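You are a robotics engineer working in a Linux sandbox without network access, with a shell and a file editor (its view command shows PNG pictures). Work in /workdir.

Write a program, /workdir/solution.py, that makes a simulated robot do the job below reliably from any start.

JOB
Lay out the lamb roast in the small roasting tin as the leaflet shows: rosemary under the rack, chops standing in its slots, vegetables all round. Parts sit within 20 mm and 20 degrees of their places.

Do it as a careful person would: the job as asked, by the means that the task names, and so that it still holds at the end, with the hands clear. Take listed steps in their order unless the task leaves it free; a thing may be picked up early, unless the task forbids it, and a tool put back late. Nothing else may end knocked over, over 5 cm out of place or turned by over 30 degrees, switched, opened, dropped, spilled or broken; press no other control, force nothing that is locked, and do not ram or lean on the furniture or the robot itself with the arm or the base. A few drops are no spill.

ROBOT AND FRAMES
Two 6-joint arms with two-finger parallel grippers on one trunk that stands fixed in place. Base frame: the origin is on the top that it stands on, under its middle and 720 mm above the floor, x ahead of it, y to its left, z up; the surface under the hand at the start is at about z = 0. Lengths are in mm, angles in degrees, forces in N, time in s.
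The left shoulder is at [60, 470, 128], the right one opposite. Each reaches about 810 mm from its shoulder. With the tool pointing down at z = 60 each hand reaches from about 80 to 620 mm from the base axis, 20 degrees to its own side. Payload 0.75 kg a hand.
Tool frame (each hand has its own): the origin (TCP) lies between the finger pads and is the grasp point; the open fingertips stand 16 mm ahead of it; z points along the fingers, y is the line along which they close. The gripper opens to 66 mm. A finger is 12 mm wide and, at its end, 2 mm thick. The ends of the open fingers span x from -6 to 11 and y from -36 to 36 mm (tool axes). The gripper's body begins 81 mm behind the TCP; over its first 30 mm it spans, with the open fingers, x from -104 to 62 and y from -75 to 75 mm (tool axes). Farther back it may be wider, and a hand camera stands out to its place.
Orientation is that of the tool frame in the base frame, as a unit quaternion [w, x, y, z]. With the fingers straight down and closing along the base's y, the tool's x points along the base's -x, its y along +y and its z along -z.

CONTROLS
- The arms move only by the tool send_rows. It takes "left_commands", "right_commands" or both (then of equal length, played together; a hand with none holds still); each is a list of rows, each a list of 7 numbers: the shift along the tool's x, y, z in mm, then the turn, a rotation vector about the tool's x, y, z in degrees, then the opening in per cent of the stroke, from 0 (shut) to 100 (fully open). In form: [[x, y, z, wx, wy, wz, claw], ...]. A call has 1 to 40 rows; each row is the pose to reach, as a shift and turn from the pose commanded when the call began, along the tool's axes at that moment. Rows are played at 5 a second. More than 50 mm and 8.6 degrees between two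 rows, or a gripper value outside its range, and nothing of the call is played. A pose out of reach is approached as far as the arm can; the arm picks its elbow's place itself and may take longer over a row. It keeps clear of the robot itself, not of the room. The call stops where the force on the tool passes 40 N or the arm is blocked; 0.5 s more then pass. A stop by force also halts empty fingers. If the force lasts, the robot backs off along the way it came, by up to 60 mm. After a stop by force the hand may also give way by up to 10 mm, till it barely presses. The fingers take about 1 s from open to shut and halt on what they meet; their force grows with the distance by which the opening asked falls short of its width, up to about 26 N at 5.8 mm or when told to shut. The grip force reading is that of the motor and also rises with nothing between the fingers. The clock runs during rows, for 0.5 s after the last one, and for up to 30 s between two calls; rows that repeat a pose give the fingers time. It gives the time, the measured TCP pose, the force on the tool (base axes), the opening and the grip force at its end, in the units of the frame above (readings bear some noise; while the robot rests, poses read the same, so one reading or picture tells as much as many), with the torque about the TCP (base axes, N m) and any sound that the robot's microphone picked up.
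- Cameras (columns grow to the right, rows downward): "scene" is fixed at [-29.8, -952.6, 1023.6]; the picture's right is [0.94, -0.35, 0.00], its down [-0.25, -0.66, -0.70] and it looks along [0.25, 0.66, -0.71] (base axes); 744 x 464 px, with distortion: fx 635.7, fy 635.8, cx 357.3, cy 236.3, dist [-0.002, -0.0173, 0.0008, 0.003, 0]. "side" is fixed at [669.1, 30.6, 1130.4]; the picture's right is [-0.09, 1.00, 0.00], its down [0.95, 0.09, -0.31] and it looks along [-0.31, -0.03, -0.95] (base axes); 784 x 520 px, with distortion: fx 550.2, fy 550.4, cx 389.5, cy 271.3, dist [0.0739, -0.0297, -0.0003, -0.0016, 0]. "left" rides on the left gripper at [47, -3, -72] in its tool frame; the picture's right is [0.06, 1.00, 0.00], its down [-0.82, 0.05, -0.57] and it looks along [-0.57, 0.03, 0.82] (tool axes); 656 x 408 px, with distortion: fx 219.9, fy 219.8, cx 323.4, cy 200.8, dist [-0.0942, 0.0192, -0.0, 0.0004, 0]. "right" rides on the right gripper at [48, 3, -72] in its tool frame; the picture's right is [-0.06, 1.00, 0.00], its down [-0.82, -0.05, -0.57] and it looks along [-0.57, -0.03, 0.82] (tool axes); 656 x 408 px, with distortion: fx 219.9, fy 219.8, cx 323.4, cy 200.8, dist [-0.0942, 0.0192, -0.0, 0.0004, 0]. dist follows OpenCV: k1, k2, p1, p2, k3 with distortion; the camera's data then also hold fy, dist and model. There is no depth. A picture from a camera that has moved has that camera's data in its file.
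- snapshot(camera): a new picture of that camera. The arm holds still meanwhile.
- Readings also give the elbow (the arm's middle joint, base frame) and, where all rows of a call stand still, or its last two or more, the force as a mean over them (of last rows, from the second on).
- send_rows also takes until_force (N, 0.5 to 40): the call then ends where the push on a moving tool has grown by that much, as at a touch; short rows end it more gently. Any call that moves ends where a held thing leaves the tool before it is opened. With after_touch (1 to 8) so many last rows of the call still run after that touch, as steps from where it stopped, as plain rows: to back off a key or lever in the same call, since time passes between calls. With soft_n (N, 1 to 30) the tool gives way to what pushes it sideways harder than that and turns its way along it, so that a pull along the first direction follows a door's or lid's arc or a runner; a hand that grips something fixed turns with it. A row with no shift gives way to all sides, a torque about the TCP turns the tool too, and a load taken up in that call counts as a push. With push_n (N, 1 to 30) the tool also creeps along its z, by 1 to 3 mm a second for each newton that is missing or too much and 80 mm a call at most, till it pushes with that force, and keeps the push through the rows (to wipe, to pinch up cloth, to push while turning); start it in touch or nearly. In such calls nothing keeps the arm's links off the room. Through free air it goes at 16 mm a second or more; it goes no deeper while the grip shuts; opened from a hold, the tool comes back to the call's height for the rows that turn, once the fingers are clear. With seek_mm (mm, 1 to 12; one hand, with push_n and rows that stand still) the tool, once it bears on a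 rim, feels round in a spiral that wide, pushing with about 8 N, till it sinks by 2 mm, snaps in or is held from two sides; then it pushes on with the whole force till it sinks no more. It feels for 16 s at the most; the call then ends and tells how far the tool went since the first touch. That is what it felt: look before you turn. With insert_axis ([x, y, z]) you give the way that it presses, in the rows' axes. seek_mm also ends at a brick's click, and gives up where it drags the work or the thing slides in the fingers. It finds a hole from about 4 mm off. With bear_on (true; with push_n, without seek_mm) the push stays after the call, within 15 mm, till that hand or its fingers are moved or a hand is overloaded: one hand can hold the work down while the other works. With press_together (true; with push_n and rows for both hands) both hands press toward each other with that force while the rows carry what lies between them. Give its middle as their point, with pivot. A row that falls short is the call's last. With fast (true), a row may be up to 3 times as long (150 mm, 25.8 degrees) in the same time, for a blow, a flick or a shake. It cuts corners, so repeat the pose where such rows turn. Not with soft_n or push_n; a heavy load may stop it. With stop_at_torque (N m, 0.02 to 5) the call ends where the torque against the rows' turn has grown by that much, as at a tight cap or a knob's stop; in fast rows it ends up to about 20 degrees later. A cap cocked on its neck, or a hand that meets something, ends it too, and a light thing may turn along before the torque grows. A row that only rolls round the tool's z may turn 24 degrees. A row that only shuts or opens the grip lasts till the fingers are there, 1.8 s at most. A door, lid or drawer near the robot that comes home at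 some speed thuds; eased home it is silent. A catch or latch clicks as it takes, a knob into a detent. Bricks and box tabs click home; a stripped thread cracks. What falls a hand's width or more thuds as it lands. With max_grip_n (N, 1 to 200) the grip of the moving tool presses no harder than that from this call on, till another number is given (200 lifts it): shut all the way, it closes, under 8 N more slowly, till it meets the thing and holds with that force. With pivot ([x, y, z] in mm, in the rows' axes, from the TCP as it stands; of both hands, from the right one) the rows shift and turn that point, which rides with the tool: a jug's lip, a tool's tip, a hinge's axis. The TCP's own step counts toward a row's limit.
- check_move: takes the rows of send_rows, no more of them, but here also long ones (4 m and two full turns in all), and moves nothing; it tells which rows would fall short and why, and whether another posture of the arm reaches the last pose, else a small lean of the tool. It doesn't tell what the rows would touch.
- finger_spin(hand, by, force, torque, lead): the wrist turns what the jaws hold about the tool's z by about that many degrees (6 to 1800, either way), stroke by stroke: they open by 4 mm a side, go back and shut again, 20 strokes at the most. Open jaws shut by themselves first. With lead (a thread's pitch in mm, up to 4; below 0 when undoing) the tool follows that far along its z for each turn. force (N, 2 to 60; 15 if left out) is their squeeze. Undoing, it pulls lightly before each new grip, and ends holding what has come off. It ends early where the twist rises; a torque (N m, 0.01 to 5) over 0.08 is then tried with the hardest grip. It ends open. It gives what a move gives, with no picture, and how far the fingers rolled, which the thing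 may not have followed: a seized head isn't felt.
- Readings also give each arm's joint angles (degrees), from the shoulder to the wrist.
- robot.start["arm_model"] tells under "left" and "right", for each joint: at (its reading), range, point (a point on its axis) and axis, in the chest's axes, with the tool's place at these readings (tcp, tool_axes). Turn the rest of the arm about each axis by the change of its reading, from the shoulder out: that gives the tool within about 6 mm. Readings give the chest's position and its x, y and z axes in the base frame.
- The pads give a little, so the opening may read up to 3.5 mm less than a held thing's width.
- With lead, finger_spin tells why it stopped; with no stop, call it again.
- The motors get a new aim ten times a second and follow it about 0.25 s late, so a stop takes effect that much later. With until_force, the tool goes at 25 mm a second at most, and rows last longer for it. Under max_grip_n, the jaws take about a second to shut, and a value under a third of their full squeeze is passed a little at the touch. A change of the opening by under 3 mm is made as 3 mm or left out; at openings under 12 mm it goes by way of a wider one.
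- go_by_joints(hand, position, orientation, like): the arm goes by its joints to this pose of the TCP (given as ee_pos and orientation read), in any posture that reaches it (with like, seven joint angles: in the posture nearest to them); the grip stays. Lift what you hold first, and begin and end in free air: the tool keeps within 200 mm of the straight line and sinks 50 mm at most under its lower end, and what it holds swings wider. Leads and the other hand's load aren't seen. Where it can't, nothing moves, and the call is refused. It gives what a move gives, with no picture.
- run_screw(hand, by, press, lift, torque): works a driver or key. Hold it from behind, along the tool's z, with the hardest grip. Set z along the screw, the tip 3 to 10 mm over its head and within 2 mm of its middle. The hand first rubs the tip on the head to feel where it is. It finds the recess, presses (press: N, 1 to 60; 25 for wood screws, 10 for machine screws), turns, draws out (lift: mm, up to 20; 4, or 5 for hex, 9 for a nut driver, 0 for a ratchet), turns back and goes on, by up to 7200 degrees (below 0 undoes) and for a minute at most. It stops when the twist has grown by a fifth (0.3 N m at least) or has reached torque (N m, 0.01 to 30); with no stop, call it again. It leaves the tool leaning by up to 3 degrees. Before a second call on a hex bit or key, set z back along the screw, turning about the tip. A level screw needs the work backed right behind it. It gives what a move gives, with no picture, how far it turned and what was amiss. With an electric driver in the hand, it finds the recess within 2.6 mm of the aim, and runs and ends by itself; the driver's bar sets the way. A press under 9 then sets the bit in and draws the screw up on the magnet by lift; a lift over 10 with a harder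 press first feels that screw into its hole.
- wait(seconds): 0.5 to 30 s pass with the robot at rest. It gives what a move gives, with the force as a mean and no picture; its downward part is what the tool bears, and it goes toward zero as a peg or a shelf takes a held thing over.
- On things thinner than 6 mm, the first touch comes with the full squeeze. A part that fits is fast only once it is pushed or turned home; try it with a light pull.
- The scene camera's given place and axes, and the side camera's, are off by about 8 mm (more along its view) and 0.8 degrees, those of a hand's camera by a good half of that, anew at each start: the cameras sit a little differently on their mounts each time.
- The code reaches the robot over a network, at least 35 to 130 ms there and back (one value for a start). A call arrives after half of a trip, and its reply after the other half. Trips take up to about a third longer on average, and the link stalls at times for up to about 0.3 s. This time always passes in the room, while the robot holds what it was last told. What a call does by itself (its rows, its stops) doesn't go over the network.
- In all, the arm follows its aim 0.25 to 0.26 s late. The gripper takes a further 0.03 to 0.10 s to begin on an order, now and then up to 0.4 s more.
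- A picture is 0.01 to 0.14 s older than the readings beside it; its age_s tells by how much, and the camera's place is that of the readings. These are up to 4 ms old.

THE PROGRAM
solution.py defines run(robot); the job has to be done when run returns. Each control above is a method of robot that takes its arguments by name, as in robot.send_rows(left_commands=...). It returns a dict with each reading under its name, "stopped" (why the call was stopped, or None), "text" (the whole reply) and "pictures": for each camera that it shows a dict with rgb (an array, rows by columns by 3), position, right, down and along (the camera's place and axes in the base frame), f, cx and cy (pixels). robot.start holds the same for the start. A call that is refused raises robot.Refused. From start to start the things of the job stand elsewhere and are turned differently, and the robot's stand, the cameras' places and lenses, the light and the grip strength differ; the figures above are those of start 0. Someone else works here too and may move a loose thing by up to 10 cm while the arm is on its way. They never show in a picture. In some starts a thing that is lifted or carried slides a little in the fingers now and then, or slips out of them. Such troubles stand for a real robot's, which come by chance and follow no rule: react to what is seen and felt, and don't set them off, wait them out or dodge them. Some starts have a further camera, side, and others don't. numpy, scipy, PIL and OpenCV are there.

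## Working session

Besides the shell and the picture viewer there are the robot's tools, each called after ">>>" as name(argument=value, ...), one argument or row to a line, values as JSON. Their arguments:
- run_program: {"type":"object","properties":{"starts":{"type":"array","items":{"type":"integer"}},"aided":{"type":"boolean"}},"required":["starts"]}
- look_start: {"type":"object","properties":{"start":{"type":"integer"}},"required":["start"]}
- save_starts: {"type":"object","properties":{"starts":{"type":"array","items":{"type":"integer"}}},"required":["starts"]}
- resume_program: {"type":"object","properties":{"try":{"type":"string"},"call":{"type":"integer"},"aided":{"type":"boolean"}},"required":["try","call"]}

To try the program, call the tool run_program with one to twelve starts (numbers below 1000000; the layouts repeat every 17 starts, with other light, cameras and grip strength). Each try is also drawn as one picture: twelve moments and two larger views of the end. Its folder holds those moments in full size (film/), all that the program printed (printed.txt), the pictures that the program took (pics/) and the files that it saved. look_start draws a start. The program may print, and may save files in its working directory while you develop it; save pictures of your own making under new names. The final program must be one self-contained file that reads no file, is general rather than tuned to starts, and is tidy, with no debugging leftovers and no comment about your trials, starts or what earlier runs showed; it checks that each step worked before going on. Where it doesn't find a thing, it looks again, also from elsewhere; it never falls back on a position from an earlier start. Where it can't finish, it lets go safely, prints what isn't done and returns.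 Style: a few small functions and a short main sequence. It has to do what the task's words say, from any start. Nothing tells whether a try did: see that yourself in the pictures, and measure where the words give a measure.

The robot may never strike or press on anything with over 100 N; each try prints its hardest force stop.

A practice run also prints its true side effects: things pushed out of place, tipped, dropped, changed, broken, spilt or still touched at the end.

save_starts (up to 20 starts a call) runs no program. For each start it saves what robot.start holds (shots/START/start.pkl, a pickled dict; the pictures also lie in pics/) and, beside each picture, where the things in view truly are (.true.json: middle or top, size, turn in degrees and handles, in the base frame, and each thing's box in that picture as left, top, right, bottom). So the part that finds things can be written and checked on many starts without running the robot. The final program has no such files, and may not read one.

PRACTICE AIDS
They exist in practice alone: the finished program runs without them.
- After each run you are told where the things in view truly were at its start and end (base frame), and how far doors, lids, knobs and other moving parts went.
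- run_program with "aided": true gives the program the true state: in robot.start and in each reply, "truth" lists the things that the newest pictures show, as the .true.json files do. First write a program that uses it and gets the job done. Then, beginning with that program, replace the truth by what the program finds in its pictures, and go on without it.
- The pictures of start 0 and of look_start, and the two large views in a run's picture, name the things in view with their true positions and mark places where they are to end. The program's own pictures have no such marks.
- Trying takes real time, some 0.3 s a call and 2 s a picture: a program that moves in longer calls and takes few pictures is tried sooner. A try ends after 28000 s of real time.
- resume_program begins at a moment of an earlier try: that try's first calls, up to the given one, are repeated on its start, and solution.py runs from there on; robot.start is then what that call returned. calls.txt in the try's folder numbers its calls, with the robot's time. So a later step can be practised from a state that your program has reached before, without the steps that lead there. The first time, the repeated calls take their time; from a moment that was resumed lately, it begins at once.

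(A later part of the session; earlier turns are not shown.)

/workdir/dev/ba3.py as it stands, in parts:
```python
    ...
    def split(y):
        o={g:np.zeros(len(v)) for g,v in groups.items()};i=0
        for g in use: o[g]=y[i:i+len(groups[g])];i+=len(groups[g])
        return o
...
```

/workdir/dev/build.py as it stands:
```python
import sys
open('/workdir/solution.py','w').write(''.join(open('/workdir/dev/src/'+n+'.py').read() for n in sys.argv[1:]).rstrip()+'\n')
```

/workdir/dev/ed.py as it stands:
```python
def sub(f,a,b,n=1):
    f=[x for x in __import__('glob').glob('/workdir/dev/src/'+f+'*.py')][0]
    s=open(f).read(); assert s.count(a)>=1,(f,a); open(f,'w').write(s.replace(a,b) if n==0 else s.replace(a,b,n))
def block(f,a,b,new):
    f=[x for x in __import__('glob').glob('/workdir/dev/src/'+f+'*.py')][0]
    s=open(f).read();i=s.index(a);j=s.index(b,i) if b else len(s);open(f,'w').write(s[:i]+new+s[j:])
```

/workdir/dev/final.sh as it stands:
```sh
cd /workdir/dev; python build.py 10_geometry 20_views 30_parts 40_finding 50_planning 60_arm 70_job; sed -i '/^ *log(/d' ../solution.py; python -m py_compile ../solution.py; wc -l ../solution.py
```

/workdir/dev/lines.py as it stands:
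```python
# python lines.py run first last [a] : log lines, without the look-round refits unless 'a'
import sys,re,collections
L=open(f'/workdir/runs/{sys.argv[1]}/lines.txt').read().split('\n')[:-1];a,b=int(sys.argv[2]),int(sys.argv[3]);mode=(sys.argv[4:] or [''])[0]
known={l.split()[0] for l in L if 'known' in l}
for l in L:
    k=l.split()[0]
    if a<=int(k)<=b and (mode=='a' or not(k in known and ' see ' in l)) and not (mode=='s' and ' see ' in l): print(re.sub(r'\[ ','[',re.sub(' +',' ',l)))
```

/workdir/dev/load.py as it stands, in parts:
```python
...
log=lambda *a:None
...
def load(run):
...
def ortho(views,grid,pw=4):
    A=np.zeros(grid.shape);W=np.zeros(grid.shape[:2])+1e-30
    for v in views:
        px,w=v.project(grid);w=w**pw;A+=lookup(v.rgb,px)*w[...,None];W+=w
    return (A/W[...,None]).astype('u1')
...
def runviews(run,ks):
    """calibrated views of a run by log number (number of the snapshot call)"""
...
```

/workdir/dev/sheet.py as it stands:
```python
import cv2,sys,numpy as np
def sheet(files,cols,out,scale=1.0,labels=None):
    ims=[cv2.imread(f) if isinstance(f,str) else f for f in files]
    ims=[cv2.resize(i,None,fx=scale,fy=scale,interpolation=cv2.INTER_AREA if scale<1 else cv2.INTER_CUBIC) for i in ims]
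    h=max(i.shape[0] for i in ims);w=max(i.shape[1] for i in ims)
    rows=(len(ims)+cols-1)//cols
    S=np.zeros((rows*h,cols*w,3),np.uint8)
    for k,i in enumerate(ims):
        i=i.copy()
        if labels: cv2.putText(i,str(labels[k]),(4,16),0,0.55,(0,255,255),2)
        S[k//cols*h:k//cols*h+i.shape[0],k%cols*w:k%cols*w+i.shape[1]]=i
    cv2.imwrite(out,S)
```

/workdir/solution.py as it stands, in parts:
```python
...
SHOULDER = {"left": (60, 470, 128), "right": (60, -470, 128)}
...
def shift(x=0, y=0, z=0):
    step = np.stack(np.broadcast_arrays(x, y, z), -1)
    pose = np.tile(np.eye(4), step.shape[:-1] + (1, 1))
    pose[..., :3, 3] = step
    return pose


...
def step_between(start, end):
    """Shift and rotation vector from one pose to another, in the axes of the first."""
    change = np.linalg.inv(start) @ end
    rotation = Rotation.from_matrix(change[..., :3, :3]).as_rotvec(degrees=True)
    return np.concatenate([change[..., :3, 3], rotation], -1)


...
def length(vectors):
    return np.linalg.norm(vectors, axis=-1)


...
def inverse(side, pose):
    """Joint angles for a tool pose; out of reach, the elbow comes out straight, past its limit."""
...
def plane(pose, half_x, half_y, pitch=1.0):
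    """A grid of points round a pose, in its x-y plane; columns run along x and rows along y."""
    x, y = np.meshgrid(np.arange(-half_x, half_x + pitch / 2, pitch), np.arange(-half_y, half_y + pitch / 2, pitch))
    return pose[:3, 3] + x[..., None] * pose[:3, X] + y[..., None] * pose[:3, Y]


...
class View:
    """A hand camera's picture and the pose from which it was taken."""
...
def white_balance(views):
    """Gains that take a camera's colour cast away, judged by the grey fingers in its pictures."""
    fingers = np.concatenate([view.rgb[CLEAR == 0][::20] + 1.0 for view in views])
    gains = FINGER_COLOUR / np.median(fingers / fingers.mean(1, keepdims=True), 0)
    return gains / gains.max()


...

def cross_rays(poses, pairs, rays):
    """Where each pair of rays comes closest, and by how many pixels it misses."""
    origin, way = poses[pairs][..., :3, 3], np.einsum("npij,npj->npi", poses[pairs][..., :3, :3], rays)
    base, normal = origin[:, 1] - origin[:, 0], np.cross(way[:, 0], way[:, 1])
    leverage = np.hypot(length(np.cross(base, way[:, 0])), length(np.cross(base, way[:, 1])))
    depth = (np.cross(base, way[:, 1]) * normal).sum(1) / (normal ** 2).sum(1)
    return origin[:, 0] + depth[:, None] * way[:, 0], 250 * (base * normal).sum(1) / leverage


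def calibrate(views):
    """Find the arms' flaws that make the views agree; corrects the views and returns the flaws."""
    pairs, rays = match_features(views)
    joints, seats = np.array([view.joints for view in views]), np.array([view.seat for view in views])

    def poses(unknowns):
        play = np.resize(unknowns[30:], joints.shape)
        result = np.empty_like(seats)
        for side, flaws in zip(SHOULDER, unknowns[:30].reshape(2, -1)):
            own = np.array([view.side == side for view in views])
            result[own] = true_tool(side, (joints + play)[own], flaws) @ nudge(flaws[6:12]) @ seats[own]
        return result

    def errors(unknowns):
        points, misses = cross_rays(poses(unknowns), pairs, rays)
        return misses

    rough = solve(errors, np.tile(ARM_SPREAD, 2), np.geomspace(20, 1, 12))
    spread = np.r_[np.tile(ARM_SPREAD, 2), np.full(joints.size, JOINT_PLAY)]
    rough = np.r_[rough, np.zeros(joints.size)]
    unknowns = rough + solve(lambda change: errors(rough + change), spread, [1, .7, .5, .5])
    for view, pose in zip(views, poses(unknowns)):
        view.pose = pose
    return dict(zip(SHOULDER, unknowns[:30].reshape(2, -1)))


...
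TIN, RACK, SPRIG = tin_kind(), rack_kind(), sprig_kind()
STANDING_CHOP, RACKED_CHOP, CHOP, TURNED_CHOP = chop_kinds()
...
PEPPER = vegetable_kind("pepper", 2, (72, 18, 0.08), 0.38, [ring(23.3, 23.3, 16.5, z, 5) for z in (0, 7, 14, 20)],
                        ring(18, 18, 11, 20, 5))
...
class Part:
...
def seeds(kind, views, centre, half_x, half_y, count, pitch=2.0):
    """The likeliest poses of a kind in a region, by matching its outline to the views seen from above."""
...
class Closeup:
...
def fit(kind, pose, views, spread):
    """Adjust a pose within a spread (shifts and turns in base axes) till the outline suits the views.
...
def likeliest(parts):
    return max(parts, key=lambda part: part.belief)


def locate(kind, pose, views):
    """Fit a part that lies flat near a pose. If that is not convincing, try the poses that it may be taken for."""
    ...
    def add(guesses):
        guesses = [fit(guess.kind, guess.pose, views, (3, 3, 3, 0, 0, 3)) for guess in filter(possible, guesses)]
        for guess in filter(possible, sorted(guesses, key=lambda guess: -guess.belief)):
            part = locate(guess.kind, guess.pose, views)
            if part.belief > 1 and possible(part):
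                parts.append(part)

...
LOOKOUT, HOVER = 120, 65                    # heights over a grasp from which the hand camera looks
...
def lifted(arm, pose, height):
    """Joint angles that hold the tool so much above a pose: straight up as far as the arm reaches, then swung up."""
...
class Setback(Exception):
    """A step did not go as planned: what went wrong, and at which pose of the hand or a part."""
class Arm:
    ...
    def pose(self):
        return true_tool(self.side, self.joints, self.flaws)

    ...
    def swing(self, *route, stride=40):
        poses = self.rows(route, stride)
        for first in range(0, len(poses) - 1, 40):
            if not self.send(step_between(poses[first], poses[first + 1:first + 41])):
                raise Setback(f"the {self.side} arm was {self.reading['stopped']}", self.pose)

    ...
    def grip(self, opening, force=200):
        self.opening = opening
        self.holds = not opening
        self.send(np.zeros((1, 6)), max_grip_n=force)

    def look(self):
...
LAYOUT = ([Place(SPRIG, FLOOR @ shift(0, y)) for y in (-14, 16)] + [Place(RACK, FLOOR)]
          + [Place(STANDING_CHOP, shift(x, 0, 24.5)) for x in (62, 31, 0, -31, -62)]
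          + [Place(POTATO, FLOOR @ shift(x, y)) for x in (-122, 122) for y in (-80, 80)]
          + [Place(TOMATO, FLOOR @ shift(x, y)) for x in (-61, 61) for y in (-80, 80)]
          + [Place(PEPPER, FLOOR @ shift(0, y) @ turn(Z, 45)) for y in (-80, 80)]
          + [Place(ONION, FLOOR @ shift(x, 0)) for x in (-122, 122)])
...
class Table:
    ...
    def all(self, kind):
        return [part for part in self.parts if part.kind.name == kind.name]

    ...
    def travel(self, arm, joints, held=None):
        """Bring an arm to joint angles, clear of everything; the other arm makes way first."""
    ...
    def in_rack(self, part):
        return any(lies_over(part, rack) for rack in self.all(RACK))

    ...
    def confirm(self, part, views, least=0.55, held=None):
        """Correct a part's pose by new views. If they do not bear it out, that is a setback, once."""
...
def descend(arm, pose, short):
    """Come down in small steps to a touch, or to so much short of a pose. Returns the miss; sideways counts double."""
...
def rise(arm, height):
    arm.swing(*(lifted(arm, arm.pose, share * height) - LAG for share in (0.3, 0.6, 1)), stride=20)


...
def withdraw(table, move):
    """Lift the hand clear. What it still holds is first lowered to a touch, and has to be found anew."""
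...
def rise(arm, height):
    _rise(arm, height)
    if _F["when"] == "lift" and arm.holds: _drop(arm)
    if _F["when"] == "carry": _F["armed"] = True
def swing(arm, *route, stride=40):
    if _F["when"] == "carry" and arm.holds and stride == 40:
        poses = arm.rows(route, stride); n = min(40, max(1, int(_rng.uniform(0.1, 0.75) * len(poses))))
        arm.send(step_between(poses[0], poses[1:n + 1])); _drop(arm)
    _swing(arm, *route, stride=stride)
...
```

>>> run_program(
  starts=[108,111,113,114,116,117],
  aided=true,
)

```text
start 108: the program ran to its end; ended at 1181 s after 693 calls; force stops 0; side effects: none; picture: runs/024_start108/film.png
truly, at the start (base frame, mm): small roasting tin middle [340.0, 60.0, 23.0], turned -90.0 degrees; long rosemary sprig middle [103.0, 160.0, 5.0], turned -136.0 degrees; long rosemary sprig middle [438.0, 364.0, 17.0], turned -90.0 degrees; wire chop rack middle [594.0, 408.0, 29.0], turned 33.0 degrees; lamb chop middle [242.0, 516.0, 23.0], turned -13.0 degrees; lamb chop middle [332.0, 518.0, 23.0], turned -15.0 degrees; lamb chop middle [418.0, 516.0, 23.0], turned -12.0 degrees; lamb chop middle [239.0, 366.0, 23.0], turned 167.0 degrees; lamb chop middle [316.0, 365.0, 23.0], turned 164.0 degrees; potato round middle [543.0, -56.0, 12.0], turned 30.0 degrees; potato round middle [317.0, -155.0, 24.0], turned 135.0 degrees; potato round middle [540.0, -198.0, 20.0], turned 167.0 degrees; potato round middle [575.0, -277.0, 12.0], turned 157.0 degrees; tomato half middle [490.0, -272.0, 26.0], turned 77.0 degrees; tomato half middle [535.0, -129.0, 17.0], turned -3.0 degrees; tomato half middle [405.0, -270.0, 26.0], turned 150.0 degrees
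truly, at the end (base frame, mm): small roasting tin middle [340.0, 60.0, 23.0], turned -90.0 degrees; long rosemary sprig middle [355.0, 61.0, 9.0], turned -89.0 degrees; long rosemary sprig middle [313.0, 58.0, 9.0], turned -83.0 degrees; wire chop rack middle [340.0, 61.0, 33.0], turned 90.0 degrees; lamb chop middle [337.0, 31.0, 82.0], turned -91.0 degrees; lamb chop middle [339.0, 122.0, 82.0], turned -91.0 degrees; lamb chop middle [336.0, 94.0, 82.0], turned -90.0 degrees; lamb chop middle [342.0, 0.0, 82.0], turned -92.0 degrees; lamb chop middle [338.0, 60.0, 82.0], turned -91.0 degrees; potato round middle [543.0, -56.0, 12.0], turned 30.0 degrees; potato round middle [317.0, -155.0, 24.0], turned 135.0 degrees; potato round middle [540.0, -198.0, 20.0], turned 167.0 degrees; potato round middle [575.0, -277.0, 12.0], turned 157.0 degrees; tomato half middle [490.0, -272.0, 26.0], turned 77.0 degrees; tomato half middle [535.0, -129.0, 17.0], turned -3.0 degrees; tomato half middle [405.0, -270.0, 26.0], turned 150.0 degrees
Looking again: drop chop lift
Looking again: drop chop lift
Looking again: drop chop carry
Looking again: drop chop carry
The roast is laid out.
calls 694 cpu 240

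start 111: the program ran to its end; ended at 1273 s after 760 calls; force stops 0; side effects: none; picture: runs/024_start111/film.png
truly, at the start (base frame, mm): small roasting tin middle [280.0, 26.0, 23.0], turned 8.0 degrees; long rosemary sprig middle [550.0, 160.0, 5.0], turned 99.0 degrees; long rosemary sprig middle [403.0, 310.0, 17.0], turned -90.0 degrees; wire chop rack middle [541.0, 370.0, 29.0], turned -135.0 degrees; lamb chop middle [206.0, 461.0, 23.0], turned -13.0 degrees; lamb chop middle [296.0, 463.0, 23.0], turned -15.0 degrees; lamb chop middle [382.0, 461.0, 23.0], turned -12.0 degrees; lamb chop middle [205.0, 310.0, 23.0], turned 167.0 degrees; lamb chop middle [282.0, 310.0, 23.0], turned 164.0 degrees; potato round middle [176.0, -215.0, 12.0], turned -74.0 degrees; potato round middle [330.0, -297.0, 24.0], turned 18.0 degrees; potato round middle [572.0, -360.0, 12.0], turned -2.0 degrees; potato round middle [533.0, -68.0, 12.0], turned -149.0 degrees; tomato half middle [371.0, -373.0, 26.0], turned 39.0 degrees; tomato half middle [335.0, -487.0, 14.0], turned -26.0 degrees; tomato half middle [500.0, -297.0, 26.0], turned -3.0 degrees
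truly, at the end (base frame, mm): small roasting tin middle [280.0, 26.0, 23.0], turned 8.0 degrees; long rosemary sprig middle [284.0, 12.0, 9.0], turned -172.0 degrees; long rosemary sprig middle [278.0, 53.0, 9.0], turned -169.0 degrees; wire chop rack middle [281.0, 25.0, 33.0], turned 8.0 degrees; lamb chop middle [344.0, 34.0, 82.0], turned -173.0 degrees; lamb chop middle [252.0, 22.0, 82.0], turned -173.0 degrees; lamb chop middle [282.0, 24.0, 82.0], turned -170.0 degrees; lamb chop middle [222.0, 15.0, 82.0], turned -171.0 degrees; lamb chop middle [314.0, 31.0, 82.0], turned -173.0 degrees; potato round middle [176.0, -215.0, 12.0], turned -74.0 degrees; potato round middle [330.0, -297.0, 24.0], turned 18.0 degrees; potato round middle [572.0, -360.0, 12.0], turned -2.0 degrees; potato round middle [533.0, -68.0, 12.0], turned -149.0 degrees; tomato half middle [371.0, -373.0, 26.0], turned 39.0 degrees; tomato half middle [335.0, -487.0, 14.0], turned -26.0 degrees; tomato half middle [500.0, -297.0, 26.0], turned -3.0 degrees
Looking again: drop sprig lift
Looking again: drop sprig lift
Looking again: drop chop lift
Looking again: drop standing lift
The roast is laid out.
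calls 761 cpu 232

start 113: the program ran to its end; ended at 1957 s after 792 calls; force stops 0; side effects: none; picture: runs/024_start113/film.png
truly, at the start (base frame, mm): small roasting tin middle [311.0, 49.0, 23.0], turned -96.0 degrees; long rosemary sprig middle [406.0, 290.0, 17.0], turned -158.0 degrees; long rosemary sprig middle [546.0, 482.0, 5.0], turned 141.0 degrees; wire chop rack middle [595.0, 367.0, 29.0], turned -8.0 degrees; lamb chop middle [222.0, 482.0, 23.0], turned -11.0 degrees; lamb chop middle [311.0, 487.0, 23.0], turned -13.0 degrees; lamb chop middle [397.0, 488.0, 23.0], turned -10.0 degrees; lamb chop middle [224.0, 332.0, 23.0], turned 169.0 degrees; lamb chop middle [301.0, 333.0, 23.0], turned 166.0 degrees; potato round middle [163.0, -317.0, 12.0], turned -36.0 degrees; potato round middle [325.0, -190.0, 24.0], turned -50.0 degrees; potato round middle [596.0, -272.0, 12.0], turned 64.0 degrees; potato round middle [559.0, -406.0, 12.0], turned -95.0 degrees; tomato half middle [181.0, -210.0, 17.0], turned 107.0 degrees; tomato half middle [255.0, -441.0, 14.0], turned 180.0 degrees; tomato half middle [525.0, -179.0, 26.0], turned 71.0 degrees
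truly, at the end (base frame, mm): small roasting tin middle [311.0, 48.0, 23.0], turned -96.0 degrees; long rosemary sprig middle [287.0, 50.0, 9.0], turned -95.0 degrees; long rosemary sprig middle [327.0, 48.0, 9.0], turned -96.0 degrees; wire chop rack middle [307.0, 45.0, 33.0], turned 84.0 degrees; lamb chop middle [306.0, 48.0, 82.0], turned -96.0 degrees; lamb chop middle [425.0, -3.0, 33.0], turned -98.0 degrees; lamb chop middle [306.0, 16.0, 82.0], turned -95.0 degrees; lamb chop middle [278.0, 226.0, 58.0], turned -97.0 degrees; lamb chop middle [305.0, -19.0, 82.0], turned -98.0 degrees; potato round middle [163.0, -317.0, 12.0], turned -36.0 degrees; potato round middle [325.0, -190.0, 24.0], turned -50.0 degrees; potato round middle [596.0, -272.0, 12.0], turned 64.0 degrees; potato round middle [559.0, -406.0, 12.0], turned -95.0 degrees; tomato half middle [181.0, -210.0, 17.0], turned 107.0 degrees; tomato half middle [255.0, -441.0, 14.0], turned 180.0 degrees; tomato half middle [525.0, -179.0, 26.0], turned 71.0 degrees
Looking again: drop standing carry
Looking again: drop chop lift
Looking again: the fingers did not close on the chop
Looking again: the chop is not where it was
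Looking again: drop chop lift
Looking again: drop chop carry
Looking again: the chop is not where it was
Looking again: the fingers did not close on the chop
Looking again: the chop is not where it was
Looking again: the fingers did not close on the chop
Looking again: the fingers did not get round the chop
Looking again: no hand can get at the chop
Looking again: no hand can get at the chop
Looking again: no hand can get at the chop
Looking again: no hand can get at the chop
Looking again: no hand can get at the chop
Not in place: chop, chop
calls 793 cpu 805

start 114: the program ran to its end; ended at 1248 s after 714 calls; force stops 0; side effects: none; picture: runs/024_start114/film.png
truly, at the start (base frame, mm): small roasting tin middle [342.0, -24.0, 23.0], turned -90.0 degrees; long rosemary sprig middle [401.0, 242.0, 17.0], turned 90.0 degrees; long rosemary sprig middle [532.0, 22.0, 5.0], turned -118.0 degrees; wire chop rack middle [580.0, 197.0, 29.0], turned 11.0 degrees; lamb chop middle [222.0, 409.0, 23.0], turned -12.0 degrees; lamb chop middle [312.0, 412.0, 23.0], turned -14.0 degrees; lamb chop middle [398.0, 411.0, 23.0], turned -11.0 degrees; lamb chop middle [222.0, 259.0, 23.0], turned 168.0 degrees; lamb chop middle [299.0, 259.0, 23.0], turned 165.0 degrees; potato round middle [516.0, -377.0, 24.0], turned 98.0 degrees; potato round middle [165.0, -175.0, 12.0], turned 27.0 degrees; potato round middle [222.0, -517.0, 19.0], turned -54.0 degrees; potato round middle [530.0, -121.0, 12.0], turned -161.0 degrees; tomato half middle [492.0, -303.0, 26.0], turned 80.0 degrees; tomato half middle [345.0, -285.0, 26.0], turned -16.0 degrees; tomato half middle [333.0, -405.0, 26.0], turned -36.0 degrees
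truly, at the end (base frame, mm): small roasting tin middle [340.0, -25.0, 23.0], turned -90.0 degrees; long rosemary sprig middle [321.0, -25.0, 9.0], turned -93.0 degrees; long rosemary sprig middle [355.0, -23.0, 9.0], turned -90.0 degrees; wire chop rack middle [341.0, -27.0, 33.0], turned 90.0 degrees; lamb chop middle [340.0, 36.0, 82.0], turned -92.0 degrees; lamb chop middle [341.0, -58.0, 82.0], turned -91.0 degrees; lamb chop middle [341.0, 5.0, 82.0], turned -90.0 degrees; lamb chop middle [340.0, -90.0, 82.0], turned -91.0 degrees; lamb chop middle [339.0, -27.0, 82.0], turned -90.0 degrees; potato round middle [516.0, -377.0, 24.0], turned 98.0 degrees; potato round middle [165.0, -175.0, 12.0], turned 27.0 degrees; potato round middle [222.0, -517.0, 19.0], turned -54.0 degrees; potato round middle [530.0, -121.0, 12.0], turned -161.0 degrees; tomato half middle [492.0, -303.0, 26.0], turned 80.0 degrees; tomato half middle [345.0, -285.0, 26.0], turned -16.0 degrees; tomato half middle [333.0, -405.0, 26.0], turned -36.0 degrees
Looking again: drop sprig lift
Looking again: drop sprig lift
Looking again: drop rack lift
Looking again: drop chop carry
The roast is laid out.
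calls 715 cpu 236

start 116: the program ran to its end; ended at 1426 s after 808 calls; force stops 0; side effects: none; picture: runs/024_start116/film.png
truly, at the start (base frame, mm): small roasting tin middle [328.0, 54.0, 23.0], turned -91.0 degrees; long rosemary sprig middle [550.0, 464.0, 5.0], turned -47.0 degrees; long rosemary sprig middle [50.0, 280.0, 5.0], turned 106.0 degrees; wire chop rack middle [531.0, 254.0, 29.0], turned -86.0 degrees; lamb chop middle [242.0, 507.0, 23.0], turned -15.0 degrees; lamb chop middle [332.0, 505.0, 23.0], turned -17.0 degrees; lamb chop middle [418.0, 500.0, 23.0], turned -14.0 degrees; lamb chop middle [234.0, 356.0, 23.0], turned 165.0 degrees; lamb chop middle [311.0, 353.0, 23.0], turned 162.0 degrees; potato round middle [140.0, -224.0, 12.0], turned -21.0 degrees; potato round middle [518.0, -160.0, 24.0], turned -137.0 degrees; potato round middle [151.0, -9.0, 12.0], turned -12.0 degrees; potato round middle [526.0, 4.0, 12.0], turned -106.0 degrees; tomato half middle [225.0, -223.0, 26.0], turned -11.0 degrees; tomato half middle [276.0, -350.0, 26.0], turned 132.0 degrees; tomato half middle [475.0, -447.0, 14.0], turned -84.0 degrees
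truly, at the end (base frame, mm): small roasting tin middle [328.0, 54.0, 23.0], turned -91.0 degrees; long rosemary sprig middle [309.0, 56.0, 9.0], turned -90.0 degrees; long rosemary sprig middle [343.0, 54.0, 9.0], turned -90.0 degrees; wire chop rack middle [329.0, 52.0, 33.0], turned 90.0 degrees; lamb chop middle [330.0, 83.0, 82.0], turned -90.0 degrees; lamb chop middle [329.0, 54.0, 82.0], turned -90.0 degrees; lamb chop middle [328.0, 22.0, 82.0], turned -91.0 degrees; lamb chop middle [329.0, 116.0, 82.0], turned -89.0 degrees; lamb chop middle [328.0, -9.0, 82.0], turned -91.0 degrees; potato round middle [140.0, -224.0, 12.0], turned -21.0 degrees; potato round middle [518.0, -160.0, 24.0], turned -137.0 degrees; potato round middle [151.0, -9.0, 12.0], turned -12.0 degrees; potato round middle [526.0, 4.0, 12.0], turned -106.0 degrees; tomato half middle [225.0, -223.0, 26.0], turned -11.0 degrees; tomato half middle [276.0, -350.0, 26.0], turned 132.0 degrees; tomato half middle [475.0, -447.0, 14.0], turned -84.0 degrees
Looking again: drop sprig lift
Looking again: drop sprig lift
Looking again: drop chop carry
Looking again: drop chop lift
The roast is laid out.
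calls 809 cpu 283

start 117: the program ran to its end; ended at 1298 s after 738 calls; force stops 0; side effects: none; picture: runs/024_start117/film.png
truly, at the start (base frame, mm): small roasting tin middle [340.0, -90.0, 23.0], turned -90.0 degrees; long rosemary sprig middle [589.0, 130.0, 5.0], turned 156.0 degrees; long rosemary sprig middle [355.0, 168.0, 17.0], turned -89.0 degrees; wire chop rack middle [509.0, 278.0, 29.0], turned -124.0 degrees; lamb chop middle [158.0, 318.0, 23.0], turned -12.0 degrees; lamb chop middle [248.0, 321.0, 23.0], turned -14.0 degrees; lamb chop middle [334.0, 320.0, 23.0], turned -11.0 degrees; lamb chop middle [157.0, 168.0, 23.0], turned 168.0 degrees; lamb chop middle [234.0, 167.0, 23.0], turned 165.0 degrees; potato round middle [328.0, -492.0, 24.0], turned -87.0 degrees; potato round middle [270.0, -583.0, 12.0], turned -61.0 degrees; potato round middle [518.0, -202.0, 12.0], turned -25.0 degrees; potato round middle [543.0, -336.0, 19.0], turned 119.0 degrees; tomato half middle [455.0, -318.0, 26.0], turned -84.0 degrees; tomato half middle [153.0, -254.0, 14.0], turned 70.0 degrees; tomato half middle [452.0, -593.0, 14.0], turned 67.0 degrees
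truly, at the end (base frame, mm): small roasting tin middle [339.0, -90.0, 23.0], turned -90.0 degrees; long rosemary sprig middle [356.0, -83.0, 9.0], turned -89.0 degrees; long rosemary sprig middle [314.0, -92.0, 9.0], turned -82.0 degrees; wire chop rack middle [338.0, -90.0, 33.0], turned -89.0 degrees; lamb chop middle [336.0, -28.0, 82.0], turned -91.0 degrees; lamb chop middle [337.0, -58.0, 82.0], turned -90.0 degrees; lamb chop middle [342.0, -150.0, 82.0], turned -89.0 degrees; lamb chop middle [337.0, -119.0, 82.0], turned -87.0 degrees; lamb chop middle [336.0, -89.0, 82.0], turned -87.0 degrees; potato round middle [328.0, -492.0, 24.0], turned -87.0 degrees; potato round middle [270.0, -583.0, 12.0], turned -61.0 degrees; potato round middle [518.0, -202.0, 12.0], turned -25.0 degrees; potato round middle [543.0, -336.0, 19.0], turned 119.0 degrees; tomato half middle [455.0, -318.0, 26.0], turned -84.0 degrees; tomato half middle [153.0, -254.0, 14.0], turned 70.0 degrees; tomato half middle [452.0, -593.0, 14.0], turned 67.0 degrees
Looking again: drop sprig carry
Looking again: the fingers did not get round the sprig
Looking again: drop sprig carry
Looking again: drop rack lift
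Looking again: drop chop carry
The roast is laid out.
calls 739 cpu 254
```

```bash
cd /workdir/dev; python lines.py 024_start113 150 2000 | grep -vE "gap|eased|see (tin|rack)" | cut -c1-120 | tail -95
```

```text
358 SETBACK the chop is not where it was
371 wider 0.78 0.89
371 known ti ch ch to to on on pe to po po to po po pe sp sp ch ch ch ra
371 chop left 0.5 [393.2 -4.5 53.6] -> [303.9 11.8 27. ] lean 20 20
374 wider 0.64 0.64
374 see chop 0.64 [-0.9 2.8 -0.2 -15.9] at [400.7 -4.6 13.2] 1.0
376 wider 0.70 0.80
376 see chop 0.70 [-1.2 0.7 1.7 -4.6] at [398.6 -4. 15.1] 1.0
385 down 2.2 [0.2 0.7 -0.2] [-0.2 -0.1 0.1]
388 SETBACK the fingers did not close on the chop
401 known ti ch ch to to on on pe to po po to po po pe sp sp ch ch ra
401 chop left 8.9 [286.7 328.1 25.5] -> [480. 250. 0.] lean 30 62
404 see chop 1.73 [1.2 -2.3 -0.8 0. ] at [305.5 364.5 24.3] 0.9
406 see chop 1.81 [0.6 0.3 0.3 -0. ] at [305.6 364.1 23.7] 1.0
413 down 9.1 [1.8 1.4 7.1] [0.2 -0.2 -1.1]
429 down 13.7 [2.5 0.4 3.9] [0.2 1.1 -0.3]
435 chop left 0.0 [476.2 247.4 40.2] -> [298.9 -19.6 25.8] lean 0 0
437 see chop 1.61 [0.4 -2.1 0.7 3. ] at [478.4 248.5 0.7] 1.0
439 see chop 1.49 [0.3 -0.2 0. 0.4] at [478.4 248.2 0.7] 1.0
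448 down 3.0 [0.2 0.3 0.8] [-0.1 0.1 -0.1]
465 down 5.4 [0.7 -1.7 -0.1] [-0.9 0.7 0.1]
469 see chop 2.06 [3.9 3. 1.3 1.9] at [303.3 -24.3 26. ] 1.0
469 chop left 9.7 [412.8 462.8 24.3] -> [520. 280. 0.] lean 30 62
471 see chop 1.63 [-1. -3. 1.8 0. ] at [411. 424.5 25.4] 0.9
473 see chop 1.78 [1.2 0.4 -0. -0. ] at [410.6 424.4 24.2] 1.0
481 down 3.2 [-0.3 0. 2.5] [-0.1 -0. 0.1]
495 down 8.6 [1.5 -0.5 2.2] [0.2 1.2 0.1]
501 chop left 0.1 [515.5 279.1 40.2] -> [304.8 10.7 24.7] lean 0 0
504 see chop 1.52 [1.4 -1. 0.3 -2.1] at [519.3 278.5 0.3] 1.0
506 see chop 1.42 [-0.1 -0.5 1. 1. ] at [518.8 278.4 1.3] 1.0
515 down 2.9 [1. -1.3 0.4] [-0.2 0.3 -0. ]
532 down 9.9 [0. -1.1 -0.6] [-0.5 0.3 0. ]
538 see chop 1.77 [-0.7 -0.2 1.2 2.6] at [304.5 10.3 26.1] 1.0
538 chop left 11.3 [236.6 461.1 23.7] -> [490. 240. 0.] lean 30 62
540 see chop 1.71 [-1.5 -1.9 0.3 0. ] at [233.8 421.3 25.2] 0.9
542 see chop 1.79 [1. 1. 0. -0.] at [232.7 421.3 24.2] 1.0
551 down 11.3 [-0.2 0.8 2.1] [-0.1 -0. -0. ]
567 down 11.1 [-0.5 -2.7 1.7] [-0.2 0.6 0.8]
573 chop left 0.2 [485.5 238.8 40.2] -> [308.8 40.3 24.9] lean 0 0
575 see chop 1.45 [-1.1 -3.7 0.7 2.5] at [486.2 240.1 0.7] 1.0
577 see chop 1.42 [-0.3 -0.2 0.5 -3.6] at [485.9 240.3 1.2] 1.0
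586 down 2.9 [0.1 0.2 -0.9] [-0.1 0. -0.2]
601 down 8.4 [-0.1 -0.6 0.7] [0.2 0.1 0.1]
607 see chop 1.60 [-1.3 -0.8 1.4 2.8] at [304.9 44.1 26.1] 1.0
607 chop left 16.1 [300.7 243.8 23.9] -> [503.4 213.6 11. ] lean 54 0
609 wider 0.66 0.70
609 see chop 0.66 [-5.1 6.8 -5.9 0.4] at [254.3 236.3 32.2] 1.0
611 wider 0.44 0.50
611 see chop 0.44 [-5.5 7.7 -5.6 1. ] at [254.1 237.2 31.7] 1.0
611 SETBACK the chop is not where it was
623 wider 1.03 1.04
623 known ti ch ch to to on on pe to po po to po po pe sp sp ch ch ra ch
623 chop left 1.0 [414.4 -8.1 50. ] -> [312.7 70.5 25.8] lean 20 20
625 wider 0.75 0.75
625 see chop 0.75 [-4.9 10. -0.9 0.4] at [399.3 -11.1 8.9] 1.0
627 wider 0.84 0.85
627 see chop 0.84 [2.4 0. -0.2 5.4] at [399.5 -8.7 8.7] 1.0
637 down 1.2 [0.2 0.1 -2.8] [0.3 -0. 0. ]
640 SETBACK the fingers did not close on the chop
653 known ti ch ch to to on on pe to po po to po po pe sp sp ch ch ra
653 chop left 16.1 [291.2 244.9 25.1] -> [504.8 202.2 11. ] lean 54 0
656 wider 0.67 0.67
656 see chop 0.67 [-1.2 0.9 -0.5 -0.7] at [252.4 234.7 33.9] 1.0
658 wider 0.46 0.47
658 see chop 0.46 [0.7 0.8 -1.6 -1.2] at [251.7 232.8 33.2] 1.0
662 down 11.2 [-9.2 4. 20.7] [0.7 0.3 -0.4]
665 SETBACK the fingers did not get round the chop
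678 known ti ch ch to to on on pe to po po to po po pe sp sp ch ra
725 known ti ch ch to to on on pe to po po to po po pe sp sp ch ra ch
725 chop right 2995.6 [127.4 -788.8 37.3] -> [99.1 217. 11. ] lean 35 10
725 SETBACK no hand can get at the chop
738 wider 1.12 1.11
738 wider 0.96 0.83
738 known ti ch ch to to on on pe to po po to po po pe sp sp ch ra ch
738 chop right 2994.9 [128.7 -786.3 39.3] -> [93.2 -277.6 11. ] lean 35 10
738 SETBACK no hand can get at the chop
751 wider 0.88 0.75
751 known ti ch ch to to on on pe to po po to po po pe sp sp ch ra ch
751 chop right 2995.3 [130.1 -784.9 40.7] -> [504.4 87.8 11. ] lean 38 20
751 SETBACK no hand can get at the chop
764 wider 0.94 0.89
764 known ti ch ch to to on on pe to po po to po po pe sp sp ch ra ch
764 chop right 2995.2 [129.8 -785.3 40.3] -> [101.2 207.3 11. ] lean 34 0
764 SETBACK no hand can get at the chop
777 wider 1.12 1.12
777 wider 1.03 1.02
777 wider 1.08 1.07
777 known ti ch ch to to on on pe to po po to po po pe sp sp ch ra ch
777 chop right 2994.3 [130.6 -783.6 40.9] -> [523.9 96.3 11. ] lean 38 20
777 SETBACK no hand can get at the chop
790 wider 1.13 1.15
790 wider 1.14 1.14
790 wider 0.98 0.99
790 wider 0.86 0.76
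790 known ti ch ch to to on on pe to po po to po po pe sp sp ch ra ch
```

```bash
cd /workdir/dev; sh final.sh; cd ..; awk 'length>120 {print FNR": "length}' solution.py; grep -nE "log\(|pickle|open\(|truth" solution.py; python - <<'E'
import ast,re,collections
s=open('/workdir/solution.py').read();t=ast.parse(s)
names=set()
for n in ast.walk(t):
    if isinstance(n,(ast.FunctionDef,ast.ClassDef)): names.add(n.name)
    if isinstance(n,ast.Name) and isinstance(n.ctx,ast.Store): names.add(n.id)
    if isinstance(n,ast.Attribute) and isinstance(n.ctx,ast.Store): names.add(n.attr)
    if isinstance(n,ast.alias): names.add(n.asname or n.name)
    if isinstance(n,ast.arg): names.add(n.arg)
c=collections.Counter(re.findall(r'\w+',s));print([n for n in names if c[n]<2])
for f in ast.walk(t):
    if isinstance(f,ast.FunctionDef):
        st={n.id for n in ast.walk(f) if isinstance(n,ast.Name) and isinstance(n.ctx,ast.Store)}|{a.arg for a in f.args.args};ld={n.id for n in ast.walk(f) if isinstance(n,ast.Name) and isinstance(n.ctx,ast.Load)}
        if st-ld-{'_','self'}: print(f.name,st-ld)
        if f.end_lineno-f.lineno>30: print('long',f.name,f.end_lineno-f.lineno)
E
sed -n '/^# -* keeping track/,$p' solution.py | sed -n '95,400p'
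```

```text
1316 ../solution.py
911:            bends = np.abs(np.diff(np.log(fine[:, ELBOW].clip(10))))
[]
calibrate {'points'}
long chop_kinds 31
long find_parts 32
long put 32
errors {'points'}
        return [part for part in self.all(kind) if not self.place_of(part)]

    def travel(self, arm, joints, held=None):
        """Bring an arm to joint angles, clear of everything; the other arm makes way first."""
        for other in self.arms:
            if other is not arm and np.abs(other.joints - PARK).max() > 8:
                other.swing(*plan_route(other, self.room(), PARK, hand(STROKE)))
        spheres = hand(max(arm.gap, arm.opening))
        if held:
            load = apply(np.linalg.inv(arm.pose), held.points[::max(1, len(held.points) // 40)])
            spheres = np.r_[spheres, np.c_[load, np.zeros(len(load))]]
        arm.swing(*plan_route(arm, self.room(held), joints, spheres))

    def look_at(self, arm, part, grasp):
        self.travel(arm, plan_vantage(arm, self.room(), part, part.pose @ grasp))
        return arm.look()

    def refit(self, part, views, share, held=None):
        """The part as new views show it near its known pose; None where they show less than a share of that spot.

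        A glimpse past a held part can only correct the pose by a little.
        """
        screens = [other.points for other in self.parts if other is not part and (
            other is held or other.kind is STANDING_CHOP is not part.kind)]
        views = [view.without(screens) for view in views]
        seen = in_view(part, views)
        if seen < share:
            return None
        kind = replace(part.kind, share=part.kind.share / 3) if part.kind.convex else part.kind
        found = fit(kind, part.pose, views, (3, 3, 1.2, 0, 0, kind.play))
        if self.empty_rack(part) and not held:
            found = best_slot(found, views)
        elif found.belief < 1.15 and kind not in (TIN, RACK) and not self.in_rack(part):
            wider = fit(kind, part.pose, views, (8, 8, 1.2 if len(views) == 1 else 4, 0, 0, 2 * kind.play))
            found = wider if wider.belief > 1.15 * found.belief else found
        if held and length(found.middle - part.middle) > 3 + 8 * seen:
            found.pose = part.pose
        return found

    def in_rack(self, part):
        return any(lies_over(part, rack) for rack in self.all(RACK))

    def empty_rack(self, part):
        return part.kind is RACK and not any(map(self.in_rack, self.all(CHOP)))

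    def confirm(self, part, views, least=0.55, held=None):
        """Correct a part's pose by new views. If they do not bear it out, that is a setback, once."""
        found = self.refit(part, views, 0.15, held)
        if found and found.belief < least and part not in self.doubted:
            self.doubted.append(part)
            raise Setback(f"the {part.kind.name} is not where it was", shift(*part.middle))
        if found and found.belief > 0.7 and part is not self.tin:
            part.pose, part.belief = found.pose, found.belief

    def look_round(self, spot=None):
        """Look at a spot from several sides, or at the whole table, and bring the knowledge up to date."""
        stations, views = self.stations, []
        if spot is not None:
            around = plane(shift(*spot[:2], 20), 100, 100, 50)
            stations = sorted(stations, key=lambda view: -view.project(around)[1].clip(0, 1).mean())[:6]
        for arm in sorted(self.arms, key=lambda arm: -np.abs(arm.joints - PARK).max()):
            for station in self.stations:
                if station.side == arm.side and station in stations:
                    with suppress(Setback):
                        self.travel(arm, elsewhere(station.joints))
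                    views.append(arm.look())
        self.update(views)

    def update(self, views):
        """Correct the known parts, forget those that are gone and look for the missing ones."""
        for part in sorted(self.parts, key=lambda part: (part.kind is not TIN, part.kind is RACK)):
            if part.kind is SPRIG and self.in_rack(part):
                continue
            found = self.refit(part, views, 0.4 if part.kind in (TIN, RACK) else 0.8)
            if found and found.belief > (RACK.sure if self.empty_rack(part) else 0.75):
                part.pose, part.belief = found.pose, found.belief
            elif found and part is self.tin:
                self.follow_tin(views)
            elif found and (part.kind is not RACK or self.empty_rack(part)):
                self.parts.remove(part)
                self.shunned.append(shift(*part.middle))
        slots = [self.goal(place) for place in self.open_places() if place.kind is STANDING_CHOP and self.all(RACK)]
        self.parts = find_parts(views, self.parts, slots, [pose[:3, 3] for pose in self.shunned])
        self.visited = np.concatenate([self.visited] + [part.points for part in self.parts])

    def follow_tin(self, views):
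        """Find the tin where it has been pushed to; what is in it has gone along."""
        guesses = [self.tin.pose] + seeds(TIN, views, self.tin.middle, 330, 330, 3)
        found = likeliest(locate(TIN, pose, views) for pose in guesses)
        if found.belief > 0.75:
            push = nearest_turn(TIN, found.pose, self.tin.pose) @ np.linalg.inv(self.tin.pose)
            for part in [part for part in self.parts if lies_over(part, self.tin)] + [self.tin]:
                part.pose = push @ part.pose


def find_table(arms):
    """Survey the table, from other sides again if the tin or many of the parts are not found."""
    for stations in SURVEY, [elsewhere(joints) for joints in SURVEY], [elsewhere(joints) for joints in SURVEY]:
        views = survey(arms, stations)
        parts = find_parts(views)
        if any(part.kind is TIN for part in parts) and len(parts) > len(LAYOUT) - 4:
            return Table(arms, views, parts)
    raise Setback("the tin and its parts were not found", arms[0].pose)


# ---------------------------------------------------------------- moving the parts

def descend(arm, pose, short):
    """Come down in small steps to a touch, or to so much short of a pose. Returns the miss; sideways counts double."""
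    for height in 53, 44, 35, 26, 17, 10, 6, 3, 0, -3, -6:
        if (arm.pose - pose)[Z, 3] < short or arm.feel(lifted(arm, pose, height)):
            break
    miss = length((arm.pose - pose)[:3, 3] * [2, 2, 1])
    if arm.load > TOUCH:
        ease(arm)
    return miss


def ease(arm):
    """Take the hand's weight off what it has touched."""
    for _ in range(4):
        if arm.load > TOUCH / 2:
            arm.send([step_between(arm.pose, above(arm.pose, 2.5))] * 2)


def rise(arm, height):
    arm.swing(*(lifted(arm, arm.pose, share * height) - LAG for share in (0.3, 0.6, 1)), stride=20)


def take(table, move):
    """Pick a part up, once two views agree on where it is. Returns the tool's pose in the part's frame."""
    arm, part = move.arm, move.part
    views = [table.look_at(arm, part, move.take)]
    table.confirm(part, views)
    table.travel(arm, lifted(arm, part.pose @ move.take, HOVER))
    table.confirm(part, views + [arm.look()], max(0.7 * part.belief, part.kind.sure))
    arm.opening, aim = part.kind.opening, part.pose @ move.take
    short, leeway = (-1, 20) if part.kind is SPRIG else (2.5, 13)
    if descend(arm, aim, short) > leeway:
        table.parts.remove(part)
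        raise Setback(f"the fingers did not get round the {part.kind.name}", aim)
    arm.grip(0, part.kind.force)
    for _ in range(4):
        if arm.gap > part.kind.width:
            arm.send([step_between(arm.pose, above(arm.pose, 3))] * 6)
    arm.holds = arm.holds and arm.gap <= part.kind.width
    if not arm.holds:
        raise Setback(f"the fingers did not close on the {part.kind.name}", aim)
    part.pose = shift(*step_between(aim, arm.pose)[Y] * aim[:3, Y]) @ part.pose
    return np.linalg.inv(part.pose) @ arm.pose


def put(table, move, grasp, target):
    """Carry the held part to a target and let go of it there.

    A chop goes into the rack by what the camera sees below, and is tried a little aside if it lands on a wire.
    """
    arm, part = move.arm, move.part
    racks = table.all(RACK) if part.kind is STANDING_CHOP and table.in_rack(Part(part.kind, target)) else []
    rise(arm, HOVER)
    for height in LOOKOUT, HOVER:
        if not arm.holds:
            raise Setback(f"the {part.kind.name} slipped", arm.pose)
        part.pose = arm.pose @ np.linalg.inv(grasp)
        if height == LOOKOUT:
            table.travel(arm, lifted(arm, target @ grasp, height), part)
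        else:
            arm.swing(lifted(arm, target @ grasp, height), stride=20)
        part.pose = arm.pose @ np.linalg.inv(grasp)
        for rack in racks:
            slot = np.linalg.inv(rack.pose) @ target
            table.confirm(rack, [arm.look()], 0.4, part)
            target = rack.pose @ slot
    upright = target[Z, Z] > 0.7
    for aside in (0, 3.5, -3.5, 7, -7) if racks else (0,):
        if aside:
            rise(arm, 20)
        if descend(arm, target @ shift(aside) @ grasp, -3 if upright and not part.kind.convex else 1.5) < 15:
            break
    else:
        raise Setback(f"the {part.kind.name} did not get down to its place", target @ grasp)
    arm.grip(part.kind.release)
    part.pose = target
    if upright and part.kind.upright:
        part.kind = part.kind.upright


def withdraw(table, move):
    """Lift the hand clear. What it still holds is first lowered to a touch, and has to be found anew."""
    arm = move.arm
    if not arm.opening:
        table.parts.remove(move.part)
        for _ in range(30):
            if not arm.holds or arm.load > TOUCH or arm.feel(lifted(arm, arm.pose, -8)):
                break
        arm.grip(move.part.kind.release)
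    try:
        if arm.opening < STROKE:
            rise(arm, HOVER + 10)
    finally:
        arm.opening = STROKE


def transfer(table, move):
    """Move one part and check it. If it cannot be put where it is meant to go, it is put back."""
    arm, part = move.arm, move.part
    table.newest = None if lies_over(part, table.tin) else part
    try:
        grasp, origin = take(table, move), part.pose
        try:
            put(table, move, grasp, move.target @ move.put @ np.linalg.inv(move.take))
        except Setback:
            if arm.holds:
                put(table, move, grasp, origin)
            raise
    finally:
        withdraw(table, move)
    table.doubted.clear()
    if lies_over(part, table.tin):
        views = [table.look_at(arm, part, grasp)]
        table.confirm(table.tin, views, 0.3)
        table.confirm(part, views, 0.85 * part.kind.sure)


def next_move(table, places):
    """The easiest move toward the first open place. A part that is astray in the tin goes first, to the nearest one."""
    place, parts = places[0], table.loose(places[0].kind)
    astray = [(part, other) for part in parts if lies_over(part, table.tin)
              for other in places if other.kind is place.kind]
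    if astray:
        part, place = min(astray, key=lambda pair: length(pair[0].middle - table.goal(pair[1])[:3, 3]))
        parts = [part]
    parts = [part for part in parts if part.kind is STANDING_CHOP] or parts
    move = min((plan_move(table.arms, table.room(part), part, table.goal(place)) for part in parts),
               key=lambda move: move.cost)
    if move.cost > HOPELESS:
        raise Setback(f"no hand can get at the {move.part.kind.name}", shift(*move.part.middle))
    return move


def lay_out(table):
    """Fill the places in their order, till a look at the whole tin shows them all filled or there is no way on."""
    searches = setbacks = 0
    for _ in range(80):
        places = table.work_left()
        try:
            if not places:
                table.newest = None
                table.look_round(table.tin.middle)
                if not table.work_left():
                    return
            elif table.loose(places[0].kind):
                transfer(table, next_move(table, places))
                searches = 0
            elif searches < 3:
                table.look_round()
                searches += 1
            else:
                return
        except Setback as setback:
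            print(f"Looking again: {setback.args[0]}")
            setbacks += 1
            table.shunned.append(setback.args[1])
            table.look_round(setback.args[1][:3, 3])
            if setbacks > 15:
                return


def run(robot):
    arms = [Arm(robot, side) for side in SHOULDER]
    try:
        table = find_table(arms)
    except Setback as setback:
        print(f"Nothing is done: {setback.args[0]}")
        return
    lay_out(table)
    for arm in arms:
        with suppress(Setback):
            table.travel(arm, PARK)
    undone = [place.kind.name for place in table.open_places()]
    print(f"Not in place: {', '.join(undone)}" if undone else "The roast is laid out.")
```

```bash
cd /workdir/dev; python - <<'E'
from ed import *
block('20','def cross_rays(','def calibrate(','''def ray_misses(poses, pairs, rays):
    """By how many pixels the two rays of each pair miss each other."""
    origin, way = poses[pairs][..., :3, 3], np.einsum("npij,npj->npi", poses[pairs][..., :3, :3], rays)
    base, normal = origin[:, 1] - origin[:, 0], np.cross(way[:, 0], way[:, 1])
    leverage = np.hypot(length(np.cross(base, way[:, 0])), length(np.cross(base, way[:, 1])))
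    return 250 * (base * normal).sum(1) / leverage


''')
sub('20','''        points, misses = cross_rays(poses(unknowns), pairs, rays)
        return misses
''','''        return ray_misses(poses(unknowns), pairs, rays)
''')
block('70','def put(table','def withdraw(','''def carry(table, move, grasp, target):
    """Bring the held part over a target. Returns the target, in the rack as the camera sees it below."""
    arm, part = move.arm, move.part
    rise(arm, HOVER)
    for height in LOOKOUT, HOVER:
        if not arm.holds:
            raise Setback(f"the {part.kind.name} slipped", arm.pose)
        part.pose = arm.pose @ np.linalg.inv(grasp)
        if height == LOOKOUT:
            table.travel(arm, lifted(arm, target @ grasp, height), part)
        else:
            arm.swing(lifted(arm, target @ grasp, height), stride=20)
        part.pose = arm.pose @ np.linalg.inv(grasp)
        if table.is_slot(part, target):
            rack = table.all(RACK)[0]
            slot = np.linalg.inv(rack.pose) @ target
            table.confirm(rack, [arm.look()], 0.4, part)
            target = rack.pose @ slot
    return target


def put(table, move, grasp, target):
    """Set the held part down at a target and let go. A chop that lands on a wire of the rack is tried a little aside."""
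    arm, part = move.arm, move.part
    target = carry(table, move, grasp, target)
    log("  gap", arm.gap)
    upright = target[Z, Z] > 0.7
    short = -3 if upright and not part.kind.convex else 1.5
    miss = descend(arm, target @ grasp, short)
    for aside in 3.5, -3.5, 7, -7:
        if miss > 15 and arm.holds and table.is_slot(part, target):
            rise(arm, 20)
            miss = descend(arm, target @ shift(aside) @ grasp, short)
    if miss > 15:
        raise Setback(f"the {part.kind.name} did not get down to its place", target @ grasp)
    arm.grip(part.kind.release)
    part.pose = target
    if upright and part.kind.upright:
        part.kind = part.kind.upright


''')
sub('70','''    def empty_rack(self, part):''','''    def is_slot(self, part, pose):
        return part.kind is STANDING_CHOP and self.in_rack(Part(part.kind, pose))

    def empty_rack(self, part):''')
sub('70','''    """Set the held part down at a target and let go. A chop that lands on a wire of the rack is tried a little aside."""''','''    """Set the held part down at a target and let go. A chop that lands on a wire is tried a little aside."""''')
E
sh final.sh; awk 'length>120 {print FNR": "length}' ../solution.py; mkdir -p bak/src_025; cp src/*.py bak/src_025/; cp ../solution.py bak/final_025.py
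cat > t_final.py <<'E'
# end state of unaided runs, rebuilt from their pictures alone
from load import *
import json
SEAT={}
for side,pos,ax in(('left',(47.4,-2.85,-71.1),[[.06,1,0],[-.82,.05,-.57],[-.57,.03,.82]]),('right',(47.55,2.8,-71.6),[[-.06,1,0],[-.82,-.05,-.57],[-.57,-.03,.82]])):
    V,_,_=runviews('022_start100',range(52));SEAT[side]=[v.seat for v in V.values() if v.side==side][0]
def view(f,flaws):
    side=f.split('_')[-1][:-4];j=json.load(open(f[:-3]+'json'));j['rgb']=cv2.imread(f)[...,::-1].copy()
    told=shift(*j['position']);told[:3,:3]=Rotation.from_matrix(np.transpose([j[a] for a in('right','down','along')])).as_matrix()
    return View(side,inverse(side,told@np.linalg.inv(SEAT[side])),j,flaws[side])
for run in sys.argv[1:]:
    F=[f for f in sorted(glob.glob(f'/workdir/runs/{run}/pics/*.png'),key=lambda f:int(f.split('/')[-1].split('_')[0])) if '/000_' not in f]
    V=[view(f,dict(left=np.zeros(15),right=np.zeros(15))) for f in F[:22]];fl=calibrate(V)
    G={s:white_balance([v for v in V if v.side==s]) for s in SHOULDER};E=[view(f,fl) for f in F[-6:]]
    for v in V+E: v.rgb=(v.rgb*G[v.side]).astype('u1')
    tin=likeliest(locate(TIN,p,V) for p in seeds(TIN,V,(345,-70),345,760,3));tin=fit(TIN,tin.pose,E,(3,3,1,0,0,1));out=[]
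    im=ortho(E,plane(tin.pose@shift(z=25),185,145,1),3);im=(255*(im/255)**.7).astype('u1')
    for pl in LAYOUT:
        if pl.kind.convex:
            cv2.drawMarker(im,(int(185+pl.pose[0,3]),int(145+pl.pose[1,3])),(0,0,255),0,12)
            g=tin.pose@pl.pose;p=fit(pl.kind,g,E,(5,5,1.5,0,0,6));d=step_between(g,p.pose);out.append('%s%.0f'%(pl.kind.name[:2],length(d[:2]))+('/%.0f'%abs(d[5]) if pl.kind is PEPPER else '')+('?' if p.belief<.9 else ''))
    print(run,*out,flush=True);cv2.imwrite(f'/workdir/view/end_{run}.png',im[::-1,:,::-1])
E
timeout 300 python t_final.py 022_start101
```

```text
1322 ../solution.py
022_start101 po1 po0 po1 po2 to2 to0 to1 to1 pe2/1 pe5/2 on1 on0
```

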